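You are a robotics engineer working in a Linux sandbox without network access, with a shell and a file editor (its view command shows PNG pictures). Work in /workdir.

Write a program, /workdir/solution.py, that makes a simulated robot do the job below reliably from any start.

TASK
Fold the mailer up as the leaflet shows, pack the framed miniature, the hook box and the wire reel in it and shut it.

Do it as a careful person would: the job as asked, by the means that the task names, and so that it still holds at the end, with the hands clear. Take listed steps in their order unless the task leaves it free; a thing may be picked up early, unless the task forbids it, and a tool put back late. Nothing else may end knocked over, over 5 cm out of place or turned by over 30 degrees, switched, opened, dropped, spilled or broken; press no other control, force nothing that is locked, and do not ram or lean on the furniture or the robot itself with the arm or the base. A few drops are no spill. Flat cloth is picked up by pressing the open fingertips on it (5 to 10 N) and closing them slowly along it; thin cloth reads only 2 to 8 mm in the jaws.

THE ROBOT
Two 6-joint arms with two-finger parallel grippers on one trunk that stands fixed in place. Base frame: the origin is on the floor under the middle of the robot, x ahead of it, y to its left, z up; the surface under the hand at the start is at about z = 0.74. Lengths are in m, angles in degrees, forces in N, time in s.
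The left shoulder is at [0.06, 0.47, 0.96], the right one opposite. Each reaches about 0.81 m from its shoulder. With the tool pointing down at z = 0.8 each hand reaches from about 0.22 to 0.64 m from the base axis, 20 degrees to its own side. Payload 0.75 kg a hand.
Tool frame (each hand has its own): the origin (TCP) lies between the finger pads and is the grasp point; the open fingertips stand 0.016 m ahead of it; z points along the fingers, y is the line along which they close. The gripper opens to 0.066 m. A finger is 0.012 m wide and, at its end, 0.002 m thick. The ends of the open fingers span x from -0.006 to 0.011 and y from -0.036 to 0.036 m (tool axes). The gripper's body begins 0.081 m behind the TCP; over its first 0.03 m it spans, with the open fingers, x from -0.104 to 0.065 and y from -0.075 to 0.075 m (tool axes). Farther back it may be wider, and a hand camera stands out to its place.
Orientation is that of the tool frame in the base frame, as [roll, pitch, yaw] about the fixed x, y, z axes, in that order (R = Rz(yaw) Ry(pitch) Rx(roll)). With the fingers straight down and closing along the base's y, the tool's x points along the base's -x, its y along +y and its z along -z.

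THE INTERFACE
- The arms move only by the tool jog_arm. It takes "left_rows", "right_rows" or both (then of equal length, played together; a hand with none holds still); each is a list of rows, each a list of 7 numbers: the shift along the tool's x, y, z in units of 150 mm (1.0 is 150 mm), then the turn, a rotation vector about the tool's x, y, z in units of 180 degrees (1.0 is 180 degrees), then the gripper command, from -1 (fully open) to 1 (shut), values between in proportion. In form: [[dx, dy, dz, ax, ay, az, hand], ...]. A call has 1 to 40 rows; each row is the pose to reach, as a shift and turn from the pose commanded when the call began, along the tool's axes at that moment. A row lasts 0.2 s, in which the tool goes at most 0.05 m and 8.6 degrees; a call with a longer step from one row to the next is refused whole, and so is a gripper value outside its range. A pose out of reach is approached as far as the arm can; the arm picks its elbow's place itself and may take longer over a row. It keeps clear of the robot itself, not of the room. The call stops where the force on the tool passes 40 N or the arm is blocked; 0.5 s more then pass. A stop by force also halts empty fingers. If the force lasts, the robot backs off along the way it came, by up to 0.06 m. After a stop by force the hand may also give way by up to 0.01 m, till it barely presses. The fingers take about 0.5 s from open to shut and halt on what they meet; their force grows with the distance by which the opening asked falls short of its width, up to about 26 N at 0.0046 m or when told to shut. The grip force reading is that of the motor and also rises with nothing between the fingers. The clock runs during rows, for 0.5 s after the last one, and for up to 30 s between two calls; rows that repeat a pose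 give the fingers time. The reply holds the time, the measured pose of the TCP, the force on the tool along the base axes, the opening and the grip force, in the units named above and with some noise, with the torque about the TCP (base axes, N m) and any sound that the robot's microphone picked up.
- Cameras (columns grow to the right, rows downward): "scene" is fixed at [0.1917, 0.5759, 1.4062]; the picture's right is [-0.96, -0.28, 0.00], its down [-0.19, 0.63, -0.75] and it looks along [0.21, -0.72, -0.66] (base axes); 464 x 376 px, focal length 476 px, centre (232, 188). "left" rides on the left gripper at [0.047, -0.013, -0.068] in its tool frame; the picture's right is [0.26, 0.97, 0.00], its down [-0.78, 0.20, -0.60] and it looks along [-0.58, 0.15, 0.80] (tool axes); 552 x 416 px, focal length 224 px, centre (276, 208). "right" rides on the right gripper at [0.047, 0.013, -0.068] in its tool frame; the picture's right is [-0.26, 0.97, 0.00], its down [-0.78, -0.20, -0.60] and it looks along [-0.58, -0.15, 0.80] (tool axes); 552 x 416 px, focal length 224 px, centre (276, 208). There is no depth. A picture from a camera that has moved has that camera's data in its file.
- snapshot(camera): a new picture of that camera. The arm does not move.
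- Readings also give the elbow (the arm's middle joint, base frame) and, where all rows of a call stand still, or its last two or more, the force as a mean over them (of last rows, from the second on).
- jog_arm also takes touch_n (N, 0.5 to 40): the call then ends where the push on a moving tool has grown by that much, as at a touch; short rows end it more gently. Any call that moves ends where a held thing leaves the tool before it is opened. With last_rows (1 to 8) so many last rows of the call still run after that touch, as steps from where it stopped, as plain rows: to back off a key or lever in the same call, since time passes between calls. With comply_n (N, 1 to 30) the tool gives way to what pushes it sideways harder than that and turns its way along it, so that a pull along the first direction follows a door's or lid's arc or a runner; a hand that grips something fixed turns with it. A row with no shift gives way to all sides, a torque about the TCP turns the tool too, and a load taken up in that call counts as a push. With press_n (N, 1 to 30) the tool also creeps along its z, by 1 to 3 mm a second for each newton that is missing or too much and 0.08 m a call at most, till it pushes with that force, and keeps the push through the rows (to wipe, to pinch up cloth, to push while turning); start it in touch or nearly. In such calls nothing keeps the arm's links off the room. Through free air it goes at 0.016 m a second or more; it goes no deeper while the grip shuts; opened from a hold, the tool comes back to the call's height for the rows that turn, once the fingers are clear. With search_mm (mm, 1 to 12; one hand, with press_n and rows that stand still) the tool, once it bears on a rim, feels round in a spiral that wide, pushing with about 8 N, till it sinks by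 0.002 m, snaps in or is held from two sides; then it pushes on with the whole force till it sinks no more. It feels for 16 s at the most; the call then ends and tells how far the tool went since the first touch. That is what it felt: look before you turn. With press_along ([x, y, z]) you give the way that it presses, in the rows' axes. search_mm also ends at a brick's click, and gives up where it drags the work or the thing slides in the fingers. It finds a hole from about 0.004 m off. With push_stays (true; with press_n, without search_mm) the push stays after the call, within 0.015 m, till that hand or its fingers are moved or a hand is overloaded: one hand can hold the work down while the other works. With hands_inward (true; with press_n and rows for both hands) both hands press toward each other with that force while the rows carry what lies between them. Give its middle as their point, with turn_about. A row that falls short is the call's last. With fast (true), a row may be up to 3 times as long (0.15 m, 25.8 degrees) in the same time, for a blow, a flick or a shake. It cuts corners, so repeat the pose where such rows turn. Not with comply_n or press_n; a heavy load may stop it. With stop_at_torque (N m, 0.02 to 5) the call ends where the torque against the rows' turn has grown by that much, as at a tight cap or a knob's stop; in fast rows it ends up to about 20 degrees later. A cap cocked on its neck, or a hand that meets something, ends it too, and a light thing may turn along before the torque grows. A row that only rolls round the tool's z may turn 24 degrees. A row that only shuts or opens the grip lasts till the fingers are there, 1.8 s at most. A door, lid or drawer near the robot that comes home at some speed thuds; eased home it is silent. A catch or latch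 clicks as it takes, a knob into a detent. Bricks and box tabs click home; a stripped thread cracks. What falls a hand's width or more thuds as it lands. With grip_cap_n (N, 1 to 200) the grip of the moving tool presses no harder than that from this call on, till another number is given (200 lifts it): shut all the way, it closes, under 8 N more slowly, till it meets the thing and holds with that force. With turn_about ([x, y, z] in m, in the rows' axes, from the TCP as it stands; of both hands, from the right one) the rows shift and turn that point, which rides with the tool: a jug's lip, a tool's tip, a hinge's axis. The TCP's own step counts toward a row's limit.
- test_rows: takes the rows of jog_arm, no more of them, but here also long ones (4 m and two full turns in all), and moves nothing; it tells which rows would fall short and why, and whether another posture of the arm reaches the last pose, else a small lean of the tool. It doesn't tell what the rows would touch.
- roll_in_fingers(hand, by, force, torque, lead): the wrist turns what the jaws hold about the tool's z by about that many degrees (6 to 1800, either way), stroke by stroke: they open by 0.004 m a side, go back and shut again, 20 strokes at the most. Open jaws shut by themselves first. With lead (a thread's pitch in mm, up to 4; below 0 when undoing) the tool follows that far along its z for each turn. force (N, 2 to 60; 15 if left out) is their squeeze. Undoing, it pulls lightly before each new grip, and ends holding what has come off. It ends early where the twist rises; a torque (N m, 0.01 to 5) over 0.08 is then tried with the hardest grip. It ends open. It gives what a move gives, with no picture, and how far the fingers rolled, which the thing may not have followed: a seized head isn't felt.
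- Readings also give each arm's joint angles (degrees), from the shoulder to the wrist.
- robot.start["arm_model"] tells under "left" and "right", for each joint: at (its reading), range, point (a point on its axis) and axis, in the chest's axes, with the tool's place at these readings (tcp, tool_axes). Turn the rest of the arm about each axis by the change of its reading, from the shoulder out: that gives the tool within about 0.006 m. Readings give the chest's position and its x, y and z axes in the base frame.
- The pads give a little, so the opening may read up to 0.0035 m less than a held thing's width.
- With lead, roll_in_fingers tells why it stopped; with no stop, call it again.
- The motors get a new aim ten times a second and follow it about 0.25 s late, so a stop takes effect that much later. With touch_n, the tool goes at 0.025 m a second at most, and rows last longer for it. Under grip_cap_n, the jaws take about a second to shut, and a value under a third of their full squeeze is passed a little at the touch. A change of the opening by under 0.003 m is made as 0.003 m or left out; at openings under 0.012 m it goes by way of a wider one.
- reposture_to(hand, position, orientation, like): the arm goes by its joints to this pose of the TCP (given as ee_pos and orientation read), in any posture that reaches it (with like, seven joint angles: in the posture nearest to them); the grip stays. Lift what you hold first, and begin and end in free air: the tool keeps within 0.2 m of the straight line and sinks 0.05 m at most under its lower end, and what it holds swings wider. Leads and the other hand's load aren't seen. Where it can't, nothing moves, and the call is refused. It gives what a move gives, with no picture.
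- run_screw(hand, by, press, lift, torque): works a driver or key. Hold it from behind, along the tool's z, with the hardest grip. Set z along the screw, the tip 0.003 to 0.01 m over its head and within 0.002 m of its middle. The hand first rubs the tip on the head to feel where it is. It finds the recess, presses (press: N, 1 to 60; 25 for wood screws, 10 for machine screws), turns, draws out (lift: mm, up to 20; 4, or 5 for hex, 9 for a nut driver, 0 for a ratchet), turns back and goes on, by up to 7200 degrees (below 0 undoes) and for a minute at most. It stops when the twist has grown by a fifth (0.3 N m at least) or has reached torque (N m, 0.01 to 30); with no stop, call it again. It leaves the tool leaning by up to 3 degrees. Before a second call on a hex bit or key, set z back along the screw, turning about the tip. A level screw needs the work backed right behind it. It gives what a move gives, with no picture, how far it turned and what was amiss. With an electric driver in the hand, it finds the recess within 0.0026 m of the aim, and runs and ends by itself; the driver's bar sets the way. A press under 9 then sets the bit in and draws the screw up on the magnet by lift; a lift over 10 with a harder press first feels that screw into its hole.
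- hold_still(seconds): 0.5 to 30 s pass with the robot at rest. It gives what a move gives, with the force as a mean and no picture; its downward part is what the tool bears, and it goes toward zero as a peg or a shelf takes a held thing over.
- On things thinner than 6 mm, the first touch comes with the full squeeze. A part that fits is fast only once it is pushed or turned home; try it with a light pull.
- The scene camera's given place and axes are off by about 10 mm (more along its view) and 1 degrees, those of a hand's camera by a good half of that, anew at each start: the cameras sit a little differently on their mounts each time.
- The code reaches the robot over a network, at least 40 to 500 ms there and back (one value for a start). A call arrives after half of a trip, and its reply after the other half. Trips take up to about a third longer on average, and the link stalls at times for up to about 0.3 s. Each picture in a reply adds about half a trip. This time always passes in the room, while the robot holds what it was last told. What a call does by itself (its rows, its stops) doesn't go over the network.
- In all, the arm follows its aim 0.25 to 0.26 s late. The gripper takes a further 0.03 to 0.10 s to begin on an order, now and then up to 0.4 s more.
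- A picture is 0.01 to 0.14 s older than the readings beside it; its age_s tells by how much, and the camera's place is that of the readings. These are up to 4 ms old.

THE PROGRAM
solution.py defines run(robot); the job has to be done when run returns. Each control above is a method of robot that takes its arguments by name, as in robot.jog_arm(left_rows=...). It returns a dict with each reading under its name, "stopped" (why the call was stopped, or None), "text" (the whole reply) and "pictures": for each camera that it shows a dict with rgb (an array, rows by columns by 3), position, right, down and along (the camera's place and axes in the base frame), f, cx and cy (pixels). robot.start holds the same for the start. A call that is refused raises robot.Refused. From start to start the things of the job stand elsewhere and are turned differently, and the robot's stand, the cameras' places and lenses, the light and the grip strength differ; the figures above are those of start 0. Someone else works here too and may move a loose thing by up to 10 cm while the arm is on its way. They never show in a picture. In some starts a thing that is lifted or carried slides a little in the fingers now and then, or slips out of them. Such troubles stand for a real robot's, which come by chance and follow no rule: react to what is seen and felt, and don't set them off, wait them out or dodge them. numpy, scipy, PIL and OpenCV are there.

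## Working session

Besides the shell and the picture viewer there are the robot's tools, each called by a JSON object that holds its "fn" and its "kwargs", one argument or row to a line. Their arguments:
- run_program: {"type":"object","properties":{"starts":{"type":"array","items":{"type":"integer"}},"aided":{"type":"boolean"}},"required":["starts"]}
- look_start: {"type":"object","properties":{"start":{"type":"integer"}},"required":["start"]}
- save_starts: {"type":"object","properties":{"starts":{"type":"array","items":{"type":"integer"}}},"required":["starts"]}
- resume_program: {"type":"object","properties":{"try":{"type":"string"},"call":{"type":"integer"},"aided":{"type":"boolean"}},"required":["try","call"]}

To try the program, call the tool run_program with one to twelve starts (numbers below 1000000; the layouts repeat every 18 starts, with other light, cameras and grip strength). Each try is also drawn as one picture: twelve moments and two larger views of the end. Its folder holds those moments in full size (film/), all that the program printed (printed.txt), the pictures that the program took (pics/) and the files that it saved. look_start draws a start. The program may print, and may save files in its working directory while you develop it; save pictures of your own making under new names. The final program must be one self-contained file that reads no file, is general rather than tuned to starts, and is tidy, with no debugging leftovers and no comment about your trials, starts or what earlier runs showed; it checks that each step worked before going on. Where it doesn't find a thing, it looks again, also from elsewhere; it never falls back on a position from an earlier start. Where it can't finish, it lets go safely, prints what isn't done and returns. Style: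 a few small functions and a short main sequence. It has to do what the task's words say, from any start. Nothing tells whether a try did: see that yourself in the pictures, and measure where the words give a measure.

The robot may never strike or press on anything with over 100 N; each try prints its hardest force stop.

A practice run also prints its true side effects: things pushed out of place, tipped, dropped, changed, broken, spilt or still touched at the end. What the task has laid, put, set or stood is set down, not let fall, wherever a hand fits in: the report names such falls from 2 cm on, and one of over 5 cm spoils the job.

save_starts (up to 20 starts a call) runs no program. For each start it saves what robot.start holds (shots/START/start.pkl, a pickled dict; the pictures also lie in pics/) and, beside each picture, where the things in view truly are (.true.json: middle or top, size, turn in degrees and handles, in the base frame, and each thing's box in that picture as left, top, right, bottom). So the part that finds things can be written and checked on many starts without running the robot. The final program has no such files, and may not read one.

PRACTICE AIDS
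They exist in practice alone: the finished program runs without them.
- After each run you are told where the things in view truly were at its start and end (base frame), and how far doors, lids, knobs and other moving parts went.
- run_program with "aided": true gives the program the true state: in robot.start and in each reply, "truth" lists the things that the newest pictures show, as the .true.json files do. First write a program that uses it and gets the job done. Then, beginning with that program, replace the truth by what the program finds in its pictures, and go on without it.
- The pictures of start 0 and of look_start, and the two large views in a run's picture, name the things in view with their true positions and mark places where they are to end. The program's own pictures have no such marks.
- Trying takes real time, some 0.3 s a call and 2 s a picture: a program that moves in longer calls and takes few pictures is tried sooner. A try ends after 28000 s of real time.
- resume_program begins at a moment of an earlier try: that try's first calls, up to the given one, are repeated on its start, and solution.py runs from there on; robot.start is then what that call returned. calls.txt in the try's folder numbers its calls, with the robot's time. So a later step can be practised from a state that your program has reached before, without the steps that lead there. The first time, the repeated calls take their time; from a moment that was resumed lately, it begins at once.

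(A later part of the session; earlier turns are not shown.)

```bash
cd /workdir; cat src/p2.py
```

```text
# ---------------------------------------------------------------- seeing

def rim(outline):
    """Points about 5 mm apart on an anticlockwise outline, and the outward normal at each."""
    points, normals = [], []
    for a, b in zip(outline, np.roll(outline, -1, 0)):
        n = max(1, round(np.linalg.norm(b - a) / 5))
        points += [a + (b - a) * (i + 0.5) / n for i in range(n)]
        normals += [np.cross(unit(b - a), Z)] * n
    return np.array(points), np.array(normals)


RIMS = {name: rim(panel.outline) for name, panel in PANELS.items()}


def slab(spot, points, normals, thickness, R, t):
    """A flat piece in the base frame: its rim points, their normals, and the way from them to one face."""
    axes, origin = placed(spot)
    R = axes @ R
    return np.array([points @ R.T + axes @ t + origin, normals @ R.T, 0 * points + thickness / 2 * R[:, 2]])


def mailer_slabs(spot, angles):
    return [slab(spot, *RIMS[name], CARD, *frame) for name, frame in panel_frames(angles).items()]


def balanced(rgb):
    """The picture without its colour cast, judged by the green table, and with overexposed card made warm again."""
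    blown = rgb[..., 0] > 250
    pixels = cv2.resize(rgb, None, fx=0.25, fy=0.25, interpolation=cv2.INTER_AREA).reshape(-1, 3)
    felt = pixels[(pixels[:, 1] > 1.05 * pixels[:, ::2].max(1)) & (pixels[:, 1] > 60)]
    if len(felt) > 200:
        rgb = rgb * np.float32(vec(0.318, 0.377, 0.305) / np.median(felt / felt.sum(1)[:, None], 0))
    blown &= abs(rgb[..., 2] / (rgb[..., 1] + 1) - 0.74) < 0.09
    return np.maximum(rgb, (blown * rgb[..., 2])[..., None] * np.float32([1.58, 1.34, 1]))


class View:
    """A picture from a hand camera."""

    def __init__(self, arm, picture):
        self.arm, self.f, self.middle = arm, picture['f'], vec(picture['cx'], picture['cy']) - 0.5
        eye, axes = camera_pose(picture)
        R = axes @ arm.mount[1].T
        self.q = inverse(arm.side, eye - R @ arm.mount[0], R)
        self.loads, self.rgb = loads(self.q), balanced(picture['rgb'].astype('f4'))
        self.place()

    def place(self):
        """Work out where the camera was, by the arm's present calibration."""
        arm = self.arm
        p, R = forward(arm.side, self.q + arm.offset + arm.bend * self.loads)
        self.eye, self.axes = p - arm.shift + R @ arm.lens[0], R @ arm.lens[1]

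    def depth(self, points):
        return (points - self.eye) @ self.axes[:, 2]

    def project(self, points):
        local = (points - self.eye) @ self.axes
        return local[:, :2] / np.maximum(local[:, 2:], 1) * self.f + self.middle

    def on_plane(self, pixels, height):
        rays = np.c_[(pixels - self.middle) / self.f, np.ones(len(pixels))] @ self.axes.T
        return self.eye + rays * (TABLE + height - self.eye[2]) / np.minimum(rays[:, 2:], -0.05)

    def silhouette(self, slabs, shrink=1):
        mask = np.zeros(np.array(self.rgb.shape[:2]) // shrink, 'u1')
        for points, _, half in slabs:
            corners = np.vstack([points + half, points - half])
            pixels = self.project(corners[self.depth(corners) > 15])
            if len(pixels) > 2:
                cv2.fillConvexPoly(mask, cv2.convexHull(np.int32(((pixels + 0.5) / shrink - 0.5) * 16)), 1, shift=4)
        return mask

    @cached_property
    def colours(self):
        """For each kind of surface, the pixels that may show it."""
        soft = cv2.GaussianBlur(self.rgb, (0, 0), 1)
        total = soft.sum(2) + 10
        red, green, blue = np.moveaxis(soft, 2, 0) / total
        ruddy, yellow, dark = red - green, green - blue, total < 0.36 * np.percentile(total, 70)
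        kinds = {'table': (ruddy < -0.025) & (yellow > 0.025) & (yellow < 0.13),
                 'card': 2 * ruddy + yellow > 0.15,
                 'framed miniature': (ruddy > -0.025) & (ruddy < 0.5 * yellow) & (yellow > 0.14) | (total > 560) & (abs(ruddy) < 0.025),
                 'hook box': (ruddy + yellow < -0.08) & (yellow < -0.03),
                 'wire reel': (ruddy > 0.08) & (yellow < 0.45 * ruddy)}
        return {kind: pixels & ~dark for kind, pixels in kinds.items()} | {'dark': dark}

    @cached_property
    def card_votes(self):
        """At half size: above zero on card, below on what lies behind it, zero on the fingers and on the brown floor."""
        votes = np.select([self.colours[kind] for kind in ('dark', 'card', 'table')], [0, 1, -1], -0.5).astype('f4')
        votes = cv2.resize(votes, None, fx=0.5, fy=0.5, interpolation=cv2.INTER_AREA)
        pixels = 2 * np.argwhere(votes > 0)[:, ::-1]
        votes[votes > 0] *= self.on_plane(pixels, 0)[:, 0] > TABLE_FRONT
        return votes

    def find_edges(self, slabs, reach):
        """Pair the slabs' visible outline with edges in the picture: rim index, face, pixel and normal of each pair."""
        points, normals, half = np.concatenate(slabs, 1)
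        pixels = self.project(points)
        along = self.project(points + np.cross(normals, half) / np.linalg.norm(half, axis=1)[:, None]) - pixels
        across = along[:, ::-1] * [1, -1] / (np.linalg.norm(along, axis=1)[:, None] + 1e-9)
        out, face = (np.sign(np.sum((self.project(points + d) - pixels) * across, 1))[:, None] for d in (normals, half))
        across, face = across * out, face * out
        pixels, mask = self.project(points + face * half), self.silhouette(slabs)
        inside = (self.depth(points) > 30) & np.all((pixels > 6) & (pixels < np.array(mask.shape[::-1]) - 7), 1)
        index = np.flatnonzero(inside)
        for offset in (2, 5):
            index = index[mask[tuple(np.int32(pixels[index] + offset * across[index] + 0.5).T[::-1])] == 0]
        if not len(index):
            return index, face[index], pixels[index], across[index]
        pixels, across, steps = pixels[index], across[index], np.arange(-reach - 3, reach + 3.1, 0.5)
        lines = [(pixels + k * across[:, ::-1] * [1, -1])[:, None] + steps[:, None] * across[:, None] for k in (-1, 0, 1)]
        profile = sum(cv2.remap(self.rgb, line.astype('f4'), None, cv2.INTER_LINEAR, borderMode=cv2.BORDER_REPLICATE)
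                      for line in lines) / 3
        signal, fits = card_step(profile)
        drop = sum(signal[:, 6 - k:-6 - k] - signal[:, 6 + k:k - 6] for k in (1, 2, 3)) / 3
        before, at, after = drop[:, :-2], drop[:, 1:-1], drop[:, 2:]
        merit = np.where(fits[:, 1:-1] & (at >= before) & (at > after) & (at > 5), at / (1 + (steps[7:-7] / reach) ** 2), 0)
        best = np.arange(len(index)), merit.argmax(1)
        shift = steps[7:-7][best[1]] + (before - after)[best] / 4 / np.minimum((before + after - 2 * at)[best], -1e-6)
        good = merit[best] > 0
        return index[good], face[index[good]], (pixels + shift[:, None] * across)[good], across[good]


def card_step(profile):
    """Card is warmer in colour than the table and the leaflet, and these are not as dark as the fingers."""
    signal, total = profile @ vec(1, -0.6, -0.4), profile.sum(2) + 10
    warmth = signal / total
    inner, outer = np.s_[:, :-12], np.s_[:, 12:]
    return signal, (warmth[inner] - warmth[outer] > 0.045) & (warmth[inner] > 0.03) & (total[outer] > 0.3 * total[inner])


def fit(views, shape, start, spread, reaches, extra=lambda: []):
    """Adjust the values that shape() turns into slabs till their outline lies on the pictures' edges.

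    Gives the values and the number of rim points that then lie on an edge.
    """
    def misfit(values):
        points, _, half = np.concatenate(shape(values), 1)
        return np.concatenate([np.sum((view.project(points[i] + face * half[i]) - pixels) * across, 1) + view.arm.blur
                               for view, (i, face, pixels, across) in zip(views, pairs)] + [extra()])

    values = start
    for reach in reaches:
        slabs = shape(values)
        pairs = [view.find_edges(slabs, reach) for view in views]
        miss = left = misfit(values)
        slope = np.array([(misfit(values + nudge / 100) - miss) * 100 for nudge in np.diag(spread)])
        for scale in reach * vec(1, 0.5, 0.3, 0.2, 0.2, 0.2):
            weighed = slope / (1 + (left / scale) ** 2)
            change = -np.linalg.solve(weighed @ slope.T + np.eye(len(start)), weighed @ miss + (values - start) / spread)
            left = miss + change @ slope
        values = values + change * spread
    return values, np.sum(abs(misfit(values)) < 1)


def climb(score, values, steps, scales):
    """Pattern search for the highest score; gives the score and the values."""
    best = score(values)
    for scale in scales:
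        moved = True
        while moved:
            moved = False
            for move in scale * np.vstack([np.diag(steps), -np.diag(steps)]):
                trial = score(values + move)
                if trial > best:
                    best, values, moved = trial, values + move, True
    return best, values


def snap(arm):
    arm.job.wait(0.5)
    return View(arm, arm.job.robot.snapshot(camera=arm.name)['pictures'][arm.name])


def cover(views, spot, angles):
    """How well the mailer's silhouette covers the card in these pictures."""
    slabs = mailer_slabs(spot, angles)
    return sum(np.sum(view.card_votes * view.silhouette(slabs, 2)) for view in views)


def search_mailer(views, spot, angles):
    """Roughly where the mailer is, even if far from that spot; the leaflet's drawings lie beyond the search."""
    def score(spot):
        return cover(views, spot, angles) if np.all(abs(spot - WORK_SPOT) < (150, 250, 70)) else -np.inf

    return max((climb(score, spot + turn * Z, vec(4, 4, 1.5), (8, 4, 2, 1)) for turn in (0, -30, 30)), key=lambda r: r[0])[1]


def fit_mailer(views, spot, angles, expected):
    """The spot, the bends and the support that pictures give, if the expected bends may or may not have come about."""
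    changed = list(expected)

    def search(start):
        def score(values):
            return cover(views, values[:3], angles | dict(zip(changed, values[3:]))) - np.sum(abs(values - start) / steps) * 4

        steps = np.r_[1, 1, 0.5, [4] * len(changed)]
        return climb(score, start, steps, (8, 4, 2, 1))

    starts = [np.r_[spot, [guess[name] for name in changed]] for guess in (expected, angles)[:1 + bool(expected)]]
    values = max(map(search, starts), key=lambda r: r[0])[1]
    bent = changed + [name for name in PANELS if angles[name] and name not in changed]
    start = np.r_[values, [angles[name] for name in bent[len(changed):]]]
    spread = np.r_[2, 2, 1, [3] * len(changed), [1] * (len(bent) - len(changed))]
    values, support = fit(views, lambda values: mailer_slabs(values[:3], angles | dict(zip(bent, values[3:]))), start, spread,
                          (8, 5, 3, 3))
    return values[:3], angles | dict(zip(bent, values[3:])), support


def more_views(arm):
    """Ever more pictures of the mailer, from the parking place on; lid and wing show well only from the side and from above."""
    views = [snap(arm)]
    for x, y, z, tilt, lean, spin in ((0, 230, 175, 15, 10, 90), (-15, 110, 230, 5, 20, 0)):
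        if 'lid' not in arm.job.expected:
            yield views
        arm.travel(vec(x, y * arm.side, z), arm.hand(tilt, lean, spin * arm.side), OPEN)
        views.append(snap(arm))
        arm.park()
    yield views


def look(arm):
    """Bring the mailer's spot and bends up to date; if they don't fit, search widely, and doubt every bend."""
    job = arm.job
    for views in more_views(arm):
        for wide in False, True:
            spot = search_mailer(views, job.spot, job.angles | job.expected) if wide else job.spot
            doubted = {name: angle for name, angle in job.angles.items() if angle and wide and len(views) > 1}
            spot, angles, support = fit_mailer(views, spot, job.angles, doubted | job.expected)
            if support >= 45 + 60 * len(views):
                job.spot, job.angles, job.expected = spot, angles, {}
                return
    raise Trouble('the mailer is not in sight')


# ---------------------------------------------------------------- calibration

FINGERTIP_CORNERS = np.array([[8, -33, 16], [-2.2, -33, 16], [8, 33, 16], [-2.2, 33, 16]])


def fingertip_pixels(arm, view):
    local = (FINGERTIP_CORNERS - arm.lens[0]) @ arm.lens[1]
    return local[:, :2] / local[:, 2:] * view.f + view.middle


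def calibration_poses(arm, count=14):
    """Varied poses, like those of the work, from which the camera sees the flat blank."""
    random, poses, (axes, origin) = np.random.default_rng(1), [], placed(arm.job.spot)
    for _ in range(4000):
        spin = np.linspace(-50, 130, count)[len(poses)] + random.uniform(-25, 25)
        R = arm.hand(random.uniform(0, 50), random.uniform(-15, 35), spin * arm.side)
        sight = R @ vec(-0.3, 0.05 * arm.side, 0.95)
        target = vec(30, 30 * arm.side, 0) + random.normal(0, 25, 3) * [1, 1, 0]
        p = target - sight * random.uniform(160, 300) + R @ (TIP - arm.lens[0])
        q, forwards = arm.joints(p, R), [(axes @ (p - d * R[:, 2]) + origin)[0] for d in (0, 135)]
        if sight[2] < -0.55 and p[2] > 60 and p[0] < 130 and min(forwards) > 260 and joint_room(q) > 8 and abs(q[3]) < 2.1:
            poses.append((p, R))
            if len(poses) == count:
                return poses
    raise Trouble('the blank lies out of reach')


def overview(arm):
    """Pictures of this arm's side of the table; the hand ends well clear of the mailer."""
    for x, y, lean, spin in ((500, 270, 5, 0), (480, 320, 0, -70), (330, 330, 0, 0), (400, 400, 0, 20)):
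        arm.travel(*arm.in_frame(vec(x, y * arm.side, TABLE + 210), arm.hand(10, lean, spin * arm.side)), OPEN)
        yield snap(arm)


def find_fingertips(views):
    """The pixels of FINGERTIP_CORNERS: the dark fingers are all that the pictures have in common."""
    grey = cv2.GaussianBlur(np.percentile([view.rgb.mean(2) for view in views], 60, 0).astype('f4'), (0, 0), 0.7)
    level = np.mean(np.percentile(grey[100:300], (10, 60)))
    near = np.ones((9, 9))
    level = np.where(cv2.morphologyEx(np.uint8(grey < level), cv2.MORPH_GRADIENT, near),
                     (cv2.dilate(grey, near) + cv2.erode(grey, near)) / 2, level)
    dark = np.uint8(cv2.resize(grey - level, None, fx=4, fy=4) < 0)
    labels = cv2.connectedComponents(cv2.morphologyEx(dark, cv2.MORPH_OPEN, near))[1]
    corners = []
    for side, columns in ((1, np.s_[:480]), (-1, np.s_[-480:])):
        finger_mask = np.uint8(labels == np.bincount(labels[800:1520, columns].ravel())[1:].argmax() + 1)
        contour = max(cv2.findContours(finger_mask, cv2.RETR_EXTERNAL, cv2.CHAIN_APPROX_NONE)[0], key=len)
        contour = (contour[::4 * side, 0] + 0.5) / 4 - 0.5
        contour = np.roll(contour, 90 - np.argmax(contour @ [0.6 * side, -0.8]), 0)
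        knee = 40 + np.argmax(abs((contour[40:90] - contour[90]) @ ((contour[40] - contour[90])[::-1] * [1, -1])))
        lines = []
        for stretch in contour[95:135], contour[knee + 3:87], contour[knee - 40:knee - 3]:
            du, dv, u, v = cv2.fitLine(stretch.astype('f4'), cv2.DIST_HUBER, 0, 0.01, 0.01).ravel()
            lines.append(np.cross([u, v, 1], [u + du, v + dv, 1]))
        corners += [np.cross(line, lines[1]) for line in lines[::2]]
    return np.array([corner[:2] / corner[2] for corner in corners])


def align(arm, views, spot):
    """A rough start for calibrate: the blank's spot and the wrist's offsets by which its silhouettes fit best."""
    def errors(wrist):
        return np.r_[0, 0, 0, wrist, 0 * ARM_SPREAD[6:]]

    def score(values):
        arm.calibrate(errors(values[3:]))
        for view in views:
            view.place()
        return cover(views, values[:3], {})

    values = climb(score, np.r_[spot, 0, 0, 0], vec(4, 4, 1.5, 0.7, 0.7, 0.7), (6, 3, 1.5, 0.7))[1]
    return np.r_[values[:3], errors(values[3:])]


def calibrate(views, tips, start, reaches):
    """Fit the blank's spot and the errors of the arms in tips, which gives each one's fingertip pixels."""
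    def shape(values):
        for arm, own in zip(tips, values[3:].reshape(len(tips), -1)):
            arm.calibrate(own)
        for view in views:
            view.place()
        return [slab(values[:3], *RIMS[name], CARD, np.eye(3), Z * CARD / 2) for name in PANELS]

    def extra():
        return np.repeat([fingertip_pixels(arm, views[0]) - pixels for arm, pixels in tips.items()], 20)

    return fit(views, shape, start, np.r_[50, 50, 10, np.tile(ARM_SPREAD, len(tips))], reaches, extra=extra)


# ---------------------------------------------------------------- finding things

def oblong(length, width):
    return np.array([[1, 1, 0], [-1, 1, 0], [-1, -1, 0], [1, -1, 0]]) * vec(length, width, 0) / 2


# A thing is gripped across its y. The lean keeps the hand clear of lid and front wall at the thing's place in the box.
Thing = namedtuple('Thing', 'outline width height place lean')
THINGS = {'framed miniature': Thing(oblong(84, 58), 58, 16, (3, 34), 17),
          'hook box': Thing(oblong(38, 55), 55, 17, (31, -35), 30),
          'wire reel': Thing(np.array([[*polar(22, a), 0] for a in range(0, 360, 10)]), 44, 17, (-17, -38), 3)}


def thing_slabs(name, spot):
    thing = THINGS[name]
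    return [slab(spot, *rim(thing.outline), thing.height, np.eye(3), Z * thing.height / 2)]


def patches(view, name):
    """The outlines of the largest patches of a thing's colour."""
    mask = cv2.morphologyEx(np.uint8(view.colours[name]), cv2.MORPH_CLOSE, np.ones((5, 5)))
    return sorted(cv2.findContours(mask, cv2.RETR_EXTERNAL, cv2.CHAIN_APPROX_NONE)[0], key=len)[-8:]


def spot_thing(view, name):
    """Where the thing lies on the table, if this picture shows all of it."""
    thing, colours, found = THINGS[name], view.colours, []
    for patch in patches(view, name):
        points = view.on_plane(patch[:, 0], thing.height)
        middle, size, yaw = cv2.minAreaRect(points[:, :2].astype('f4'))
        share = size[0] * size[1] / cv2.contourArea(thing.outline[:, :2].astype('f4'))
        if not 0.3 < share < 2.5 or np.linalg.norm(points[0] - view.eye) > 450:
            continue
        hull = cv2.fillConvexPoly(np.uint8(colours[name]), cv2.convexHull(patch), 1) > 0
        votes = np.select([hull, colours['dark'], colours['table']], [1, 0, -1], 0.2).astype('f4')
        score, spot = max((climb(lambda spot: np.sum(votes * view.silhouette(thing_slabs(name, spot))), vec(*middle, yaw + turn),
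                                 vec(1, 1, 2), (4, 2, 1, 0.5)) for turn in (0, 90)), key=lambda r: r[0])
        inside = view.silhouette(thing_slabs(name, spot))
        ring = cv2.dilate(inside, np.ones((21, 21))) > cv2.dilate(inside, np.ones((11, 11)))
        alone = colours['table'][ring].mean() > 0.4 and (colours['card'] | colours[name])[ring].mean() < 0.2
        if alone and not inside[[0, -1]].any() and not inside[:, [0, -1]].any():
            found.append((score / inside.sum(), spot))
    match, spot = max(found, key=lambda r: r[0], default=(0, None))
    return spot if match >= 0.6 else None


def seen_in_box(view, name):
    """Whether the thing's colour shows through the box's opening."""
    pixels = np.argwhere(cv2.erode(np.uint8(view.colours[name]), np.ones((3, 3))))[:, ::-1]
    axes, origin = placed(view.arm.job.spot)
    places = np.array([(view.on_plane(pixels, height) - origin) @ axes for height in (20, WALL_HEIGHT)])
    return np.all(abs(places) < (BASE_X, LID_Y, 99), (0, 2)).sum() > 40


CELL, MAP_CORNER = 4, vec(100, -700)


def paint(grid, slabs, margin, value):
    for points, normals, _ in slabs:
        cv2.fillPoly(grid, [np.int32(((points + margin * normals)[:, :2] - MAP_CORNER) / CELL + 0.5)[:, ::-1]], value)


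def map_table(views, spot):
    """A grid over the base frame's x and y that marks the bare table, the air before it and the flat blank at that spot."""
    cells = np.stack(np.mgrid[:200, :350], 2) * CELL + MAP_CORNER
    points = np.c_[cells.reshape(-1, 2), np.full(200 * 350, TABLE)]
    votes = np.zeros((200, 350), 'f4')
    for view in views:
        near = (view.depth(points) > 30) & (np.linalg.norm(points - view.eye, axis=1) < 3 * (view.eye[2] - TABLE))
        pixels = np.where(near[:, None], view.project(points), -9).reshape(200, 350, 2).astype('f4')
        bare = np.select([view.colours['dark'], view.colours['table']], [0, 1], -0.6).astype('f4')
        votes += cv2.remap(bare, pixels, None, cv2.INTER_NEAREST)
    free = np.uint8(votes > 0)
    paint(free, mailer_slabs(spot, {}), 12, 1)
    free[:(TABLE_FRONT + 20 - int(MAP_CORNER[0])) // CELL] = 1
    return cv2.medianBlur(free, 3)


def without_things(free):
    return cv2.morphologyEx(free, cv2.MORPH_CLOSE, np.ones((25, 25)))


def room_map(free):
    """For each cell, how far the nearest obstacle is; below zero inside one."""
    return CELL * (cv2.distanceTransform(free, cv2.DIST_L2, 5) - cv2.distanceTransform(1 - free, cv2.DIST_L2, 5))


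def room_at(room, points):
    """The room round points of the base frame; there is more higher up, for the leaflet leans back."""
    cells = np.clip(np.int32((points[:, :2] - MAP_CORNER) / CELL + 0.5), 0, np.array(room.shape) - 1)
    return room[tuple(cells.T)] + 0.45 * (points[:, 2] - TABLE)
```

```bash
cd /workdir; cat src/p3.py
```

```text
# ---------------------------------------------------------------- holding

def finger(p, R, gap, sign, force=(0, 0, 0)):
    """The waypoint that puts one fingertip (the one toward sign * tool y) at p."""
    return p - sign * gap / 2 * R[:, 1], R, gap, force


def press(arm, p, R, force, gap=0):
    """Come from above and press on something with the fingertips."""
    arm.travel(vec(p[0], p[1], 125), R, gap)
    arm.go((p + 12 * Z,))
    arm.go((p,), (p, R, gap, -force * Z), step=5)
    if abs(arm.lag()[2]) > 7:
        raise Trouble('the fingertips do not rest where they should')


def hold_base(arm, x=-2, y=25, lean=6, tilt=24):
    p = vec(x, y * arm.side, CARD)
    press(arm, p, arm.hand(tilt, arm.lean_to_reach(p, tilt, lean)), 17)


def pinch(arm, p, R, thickness, force=0):
    """Come along the fingers and take an upright piece of card between the pads; p is the grasp point."""
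    p = p + 8 * R[:, 2]
    arm.travel(p - 70 * R[:, 2], R, thickness + 34)
    arm.go((p,), step=12)
    arm.jaws(thickness + 7)
    arm.jaws(0)
    if not thickness - 2.2 < arm.width < thickness + 3:
        raise Trouble('no card between the fingers')
    if force:
        arm.go((p, R, 0, -force * Z))


def hold_side_wall(arm, force=10):
    pinch(arm, vec(-22, arm.side * WALL_Y, 48), arm.hand(0, 24), 9.5, force)


def let_go(arm):
    if arm.width > 1 or not arm.push.any():
        arm.draw_back(70, max(arm.gap, 34) if arm.width > 1 else None)
    arm.park()


# ---------------------------------------------------------------- folding

def lift_flap(arm, hinge, radius, top, creep=0):
    """Raise a flap that lies flat by pushing on its edge with the outer finger; it keeps part of the bend."""
    s, lean = arm.side, arm.lean_to_reach(hinge + arm.side * Y * (0.8 * radius - 33), 9)

    def at(r, angle, force=0, down=0, tilt=9):
        out = vec(0, *polar(1, angle) * (s, 1))
        return finger(hinge + r * out + lean / 12 * Z, arm.hand(tilt, lean), OPEN, s, -force * out - down * Z)

    p, R = at(radius + 7, 0)[:2]
    arm.travel(p + 100 * Z, R, OPEN)
    arm.go((p + 8 * Z,))
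    arm.go((p,), at(radius + 7, 0, 0, 5), at(radius, 0, 7, 5), step=3)
    # The fingertip keeps its hold only if it sits right down in the corner between the edge and the table.
    for force, down in ((0, 10), (9, 10), (9, 0)):
        arm.go(at(radius, 0, force, down))
    arm.go(*[at(radius - creep * a / top, a, 9) for a in np.linspace(0, top, 6)[1:]], step=3)
    arm.job.wait(3)
    arm.go(*[at(radius + 8, a) for a in (top, 0.6 * top, 0.3 * top)], at(radius + 8, 4, tilt=30), step=6)


def over_bend(arm, arc, start, top):
    """Follow an arc of waypoints to the top angle, let the crease set, and ease off."""
    arm.go(*[arc(a) for a in np.linspace(start, top, 11)], step=8)
    arm.job.wait(6)
    arm.go(*[arc(a) for a in np.linspace(top, 75, 6)[1:]], step=10)


def fold_back_ear(arm):
    s, hinge = arm.side, vec(80, arm.side * EAR_Y, 0)
    leans = [arm.lean_to_reach(hinge + vec(0, y * s, z), tilt) for y, z, tilt in ((5, 0, 32), (-50, 20, 20))]

    def arc(a):
        y, z = polar(36, a) + polar(CARD / 2, a - 90)
        R = arm.hand(np.interp(a, [45, 100], [32, 20]), np.interp(a, [15, 100], leans))
        return finger(hinge + vec(0, s * y, z + CARD / 2), R, np.interp(a, [70, 110], [OPEN, 30]), s)

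    p, R = finger(hinge + vec(0, 56 * s, 3 + leans[0] / 12), arm.hand(32, leans[0]), OPEN, s)[:2]
    if arm.job.angles[arm.name + ' back ear'] < 10:
        lift_flap(arm, hinge, 48, 40)
    else:
        arm.travel(p + 100 * Z, R, OPEN)
    arm.go((p, R), (p - 16 * s * Y,), step=5)
    over_bend(arm, arc, 15, 158)
    arm.park()


def ear_grasp(arm, back, lean, swing=0):
    """The grasp on a back ear when the back wall stands at that angle and the base is swung up about its front edge."""
    turn = rot(Y, -swing)
    x, z = polar(45, back + 38)
    R = turn @ arm.hand(0, lean)
    return vec(-BASE_X, 0, CARD / 2) + turn @ vec(2 * BASE_X + x, arm.side * EAR_Y, z), R


def steer_back_wall(arm, lean, *stages):
    """With an ear in the fingers, go through (back wall angle, swing) pairs; lean is the hand's with the wall flat."""
    ways = []
    for a, b in zip(stages, stages[1:]):
        for back, swing in np.linspace(a, b, 7)[1:]:
            p, R = ear_grasp(arm, back, lean + back, swing)
            ways.append((p + 8 * R[:, 2], R))
    arm.go(*ways, step=7)


def apart(a, b):
    """How much two spots differ for the arms' reach."""
    return np.linalg.norm(np.subtract(a, b) * (3, 1, 4))


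def better_spot(job, angles, span=255):
    """The spot nearest to WORK_SPOT to which the mailer, so bent and with that span kept free, slides without touching anything."""
    free = job.table.copy()
    for name, spot in job.things.items():
        paint(free, thing_slabs(name, spot), 0, 0)
    room = room_map(free)
    points = np.concatenate(mailer_slabs((0, 0, 0), angles), 1)[0, ::3] - TABLE * Z
    points = np.vstack([points, span * Y, -span * Y])

    def score(spot):
        path = map(placed, np.linspace(job.spot, spot, 7)[1:])
        tight = sum(max(0, 12 - room_at(room, points @ axes.T + origin).min()) for axes, origin in path)
        return -apart(spot, WORK_SPOT) - 5 * tight

    return max((climb(score, start, vec(3, 3, 1), (8, 4, 2, 1)) for start in (job.spot, vec(*WORK_SPOT))), key=lambda r: r[0])[1]


def slide_to(arm, spot):
    """Slide the mailer, which this hand holds, to another spot on the table."""
    job, (p, R) = arm.job, arm.pose(arm.goal)
    path = map(placed, np.linspace(job.spot, spot, 7)[1:])
    arm.go(*[(*arm.in_frame(axes @ p + origin, axes @ R), None, arm.push) for axes, origin in path], step=10)
    job.spot = vec(*spot)


def drag_blank(arm):
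    """Press the flat blank with both open fingertips and draw it nearer."""
    p = vec(0, 0, CARD)
    press(arm, p, arm.hand(0, arm.lean_to_reach(p, 0)), 7, OPEN)
    slide_to(arm, better_spot(arm.job, {}))
    arm.park()


def take_back_ear(arm):
    """Gives the lean that the hand would have with the back wall flat."""
    back = arm.job.angles['back']
    lean = arm.lean_to_reach(ear_grasp(arm, back, 0)[0], 0, -14)
    pinch(arm, *ear_grasp(arm, back, lean), CARD)
    return lean - back


def bend_back_wall(arm, top):
    lean = take_back_ear(arm)
    steer_back_wall(arm, lean, (arm.job.angles['back'], 0), (top, 0))
    arm.job.wait(5)
    steer_back_wall(arm, lean, (top, 0), (0.57 * top, 0))
    let_go(arm)


def start_front_wall(arm):
    """The front wall lies too near the robot to be lifted: it is held down, and the rest is swung up instead."""
    other, back = arm.job.other(arm), arm.job.angles['back']
    lean = take_back_ear(arm)
    press(other, vec(-95, 25 * other.side, CARD), other.hand(15, 3, -90 * other.side), 16)
    steer_back_wall(arm, lean, (back, 0), (back - 6, 62))
    arm.job.wait(5)
    steer_back_wall(arm, lean, (back - 6, 62), (back, 31))
    other.draw_back(110)
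    other.park()
    steer_back_wall(arm, lean, (back, 31), (back, 0))
    let_go(arm)


def fold_front_wall(arm):
    def arc(a):
        x, z = polar(50, a) + polar(CARD / 2, a - 90)
        R = arm.hand(np.interp(a, [50, 100], [0, 20]), np.interp(a, [60, 110], [14, 0]), 90 * arm.side)
        return finger(vec(-BASE_X - x, 62 * arm.side, z + CARD / 2), R, np.interp(a, [60, 110], [OPEN, 14]), -arm.side)

    start = max(8, arm.job.angles['front'] - 24)
    p, R = arc(start)[:2]
    arm.travel(p + vec(-10, 0, 90), R, OPEN)
    arm.go((p + vec(-10, 0, 3),))
    over_bend(arm, arc, start, 149)
    arm.park()


def start_side_flap(arm):
    lift_flap(arm, vec(-2, 169 * arm.side, 0), 65, 62, creep=2)
    arm.park()


def front_grasp(arm, angle):
    x, z = polar(48, angle)
    return vec(-BASE_X - x, 55 * arm.side, z + CARD / 2), rot(Y, angle - 90) @ arm.hand(18, 0, 90 * arm.side)


def steer_front_wall(arm, angle):
    p, R = front_grasp(arm, angle)
    arm.go((p + 8 * R[:, 2], R, 0, arm.push), (p + 8 * R[:, 2], R, 0, -10 * Z), step=4)
    arm.job.angles['front'] = angle


def hold_front_wall(arm):
    """Hold the wall just short of upright, so that its ears swing in clear of the base."""
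    pinch(arm, *front_grasp(arm, arm.job.angles['front']), CARD)
    steer_front_wall(arm, 83)


def fold_front_ear(arm):
    s = arm.side
    R = arm.hand(8, arm.lean_to_reach(vec(-35, 70 * s, 36), 8, 2))

    def arc(a):
        y, x = polar(34, a) + polar(12, a - 90)
        return vec(x - 58, s * (EAR_Y + y), 36), R, 0

    arm.travel(arc(-20)[0] + 85 * Z, R, 0)
    arm.go(arc(-20))
    over_bend(arm, arc, 0, 158)
    arm.park()


def raise_back_wall(arm):
    """The ear's edge stops the wall upright; the hand keeps its hold, for the wall would spring back."""
    steer_back_wall(arm, take_back_ear(arm) - 4, (arm.job.angles['back'], 0), (96, 0))
    arm.go((*arm.pose(arm.goal), None, -6 * Z))
    arm.job.angles['back'] = 89


def raise_side_wall(arm):
    s = arm.side
    lean = arm.lean_to_reach(vec(-2, 200 * s, 20), 30)

    def at(y, z, tilt, least=0):
        return finger(vec(-2, s * y, z), arm.hand(tilt, max(least, lean)), OPEN, s)

    arm.travel(*at(245, 100, 30)[:3])
    arm.go(at(243, 3, 30))
    path = [at(222, 8, 30), at(208, 27, 28), at(188, 46, 25), at(150, 68, 16, 8), at(115, 84, 8, 21), at(82, 82, 4, 24)]
    arm.go(*path, step=8)
    arm.job.wait(4)
    arm.go(path[4], path[3], at(175, 95, 5, 20), at(180, 140, 0, 20), step=10)
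    arm.park()


def crease_wall_top(arm):
    """Press the inner wall down right beside the wall top, or only the inner wall's own crease would bend."""
    R = arm.hand(5, 18, 90 * arm.side)

    def at(y, z, inward=0, down=0):
        return vec(-2, arm.side * y, z), R, 0, vec(0, -arm.side * inward, -down)

    arm.travel(*at(185, 130)[:3])
    arm.go(at(175, 55))
    arm.go(at(106, 77), at(103, 73), at(102, 68, 4, 6), at(100, 66.5, 8, 10), at(99, 66.5, 10, 14), at(99, 66.5, 10, 19), step=4)
    arm.job.wait(5)
    arm.go(at(100, 72), at(135, 80), at(175, 75), at(185, 130), step=12)
    arm.park()


def roll_wall(arm):
    """Roll the inner wall over between the jaws, pinch the double wall, and rock the hand so that its pads shear the tabs home."""
    s = arm.side

    def outer(y, z, gap, tilt, lean=24):
        return finger(vec(-2, s * y, z), arm.hand(tilt, lean), gap, s)

    def middle(y, z, down=0, rock=0):
        return vec(-2, s * y, z), rot(X, s * rock) @ arm.hand(0, 24), None, -down * Z

    lean = arm.lean_to_reach(vec(-2, 170 * s, 60), 20, 12)
    arm.travel(*outer(240, 110, OPEN, 20, lean)[:3])
    arm.go(outer(235, 46, OPEN, 20, lean))
    arm.go(outer(177, 54, OPEN, 20, max(lean, 16)), outer(137, 50, OPEN, 20, 23), outer(120, 50, 56, 20), outer(104, 51, 46, 20),
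           outer(104, 43, 40, 14), outer(104, 32, 36, 6), outer(105, 20, 34, 0), step=6)
    for gap, y, z in ((25, 91, 21), (15, 95, 24), (4, 98, 48)):
        arm.go(middle(y, z), step=4)
        arm.jaws(gap)
    arm.go(middle(WALL_Y, 48, 9), *[middle(WALL_Y + rock / 8, 48, 9 + rock / 2, rock) for rock in (4, 8, 12, 16)], step=2)
    arm.job.wait(2)
    arm.go(middle(WALL_Y + 2, arm.pose()[0][2], 0, 16))
    arm.draw_back(70, 50)
    arm.park()


def press_wall_top(arm, force=13):
    p = vec(0, arm.side * (WALL_Y + 0.5), WALL_HEIGHT)
    R = arm.hand(45, arm.lean_to_reach(p, 45, 10))
    arm.travel(p - 60 * R[:, 2], R, 0)
    arm.go((p + 10 * Z,))
    arm.go((p,), (p, R, 0, -force * Z), step=4)


# ---------------------------------------------------------------- the lid

def turn_flap(arm, name, p, R, top):
    """Pinch a flap of the upright lid and turn it about its crease; p and R are the grasp as on the flat blank."""
    def at(angle, deeper=8):
        turn, shift = panel_frames(arm.job.angles | {'back': 90, name: angle})[name]
        return turn @ (p + deeper * R[:, 2]) + shift, turn @ R

    start = arm.job.angles[name]
    pinch(arm, *at(start, 0), CARD)
    arm.go(*map(at, np.linspace(start, top, 11)[1:]), step=8)
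    arm.job.wait(4)
    arm.go(*map(at, np.linspace(top, 0.6 * top, 5)[1:]), step=8)
    let_go(arm)


def crease_tuck(arm):
    turn_flap(arm, 'tuck', vec(258, 72 * arm.side, 0), rot(Y, 90) @ arm.hand(68, 0, -90 * arm.side), 100)


def crease_wing(arm):
    """A mere push on the uncreased wing would turn the whole box."""
    turn_flap(arm, arm.name + ' wing', vec(175, 136 * arm.side, 0), rot(Y, 90) @ arm.hand(27, 0, 90 * arm.side), 80)


def fold_wing(arm):
    s = arm.side

    def arc(a):
        y, x = polar(36, a) + polar(np.interp(a, [0, 60], [8, 3]), a - 90)
        R = arm.hand(50, np.interp(a, [0, 60, 160], [-12, 0, 30]))
        return vec(BASE_X - x, s * (LID_Y + y), 100), R, 0

    p, R = arc(-22)[:2]
    arm.travel(p + vec(0, 70 * s, 70), R, 0)
    arm.go((p + vec(0, 45 * s, 0),), arc(-22))
    over_bend(arm, arc, 0, 166)
    arm.draw_back(70)
    arm.park()


def on_lid(arm, lid, back=20):
    """A point on the lid's outer face, so far back from the tuck flap's crease."""
    return LID_HINGE + rot(Y, -lid) @ vec(CARD / 2, 15 * arm.side, LID_LENGTH - back)


def tip_lid(arm):
    """Push the lid over from behind, so that it rests leaning over the box."""
    R = arm.hand(18, 0, 90 * arm.side)
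    arm.travel(on_lid(arm, -18) + 110 * Z, R, 0)
    arm.go((on_lid(arm, -18),))
    arm.go(*[(on_lid(arm, a),) for a in np.linspace(-10, 66, 9)], step=8)
    arm.job.wait(5)
    arm.go(*[(on_lid(arm, a),) for a in (50, 35, 20)], (on_lid(arm, 20) + 70 * Z,), step=12)
    arm.park()


def shut_lid(arm):
    """Cradle the lid's front edge between the fingers, squeeze the tuck flap in behind the front wall, and press."""
    s, start = arm.side, max(arm.job.angles['lid'] + 5, 42)

    def push(lid, lean, gap=OPEN, down=0):
        return finger(on_lid(arm, lid), arm.hand(12, lean, 90 * s), gap, s, -down * Z)

    def cradle(lid, tuck):
        across = on_lid(arm, lid) - on_lid(arm, lid, 0) - rot(Y, -lid) @ (rot(Y, -tuck) @ vec(CARD / 2, 0, 38) - X * CARD / 2)
        return push(lid, np.degrees(np.arctan2(across[2], across[0])), np.linalg.norm(across))

    p, R, gap, _ = cradle(start, 45)
    arm.travel(p + 60 * Z, R, gap)
    arm.go((p,), step=8)
    arm.go(*[cradle(start, tuck) for tuck in (65, 80, 95, 110, 122)], step=3)
    arm.go(*[cradle(lid, 122 - max(0, lid - 60)) for lid in np.linspace(start, 68, 4)[1:]], step=5)
    arm.go(push(70, 35, 55), push(74, 10), push(80, -10), push(90, -14), push(92, -14, down=3), step=5)
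    arm.job.wait(12)
    arm.go(push(85, -14), push(70, -14), step=4)
    arm.park()
```

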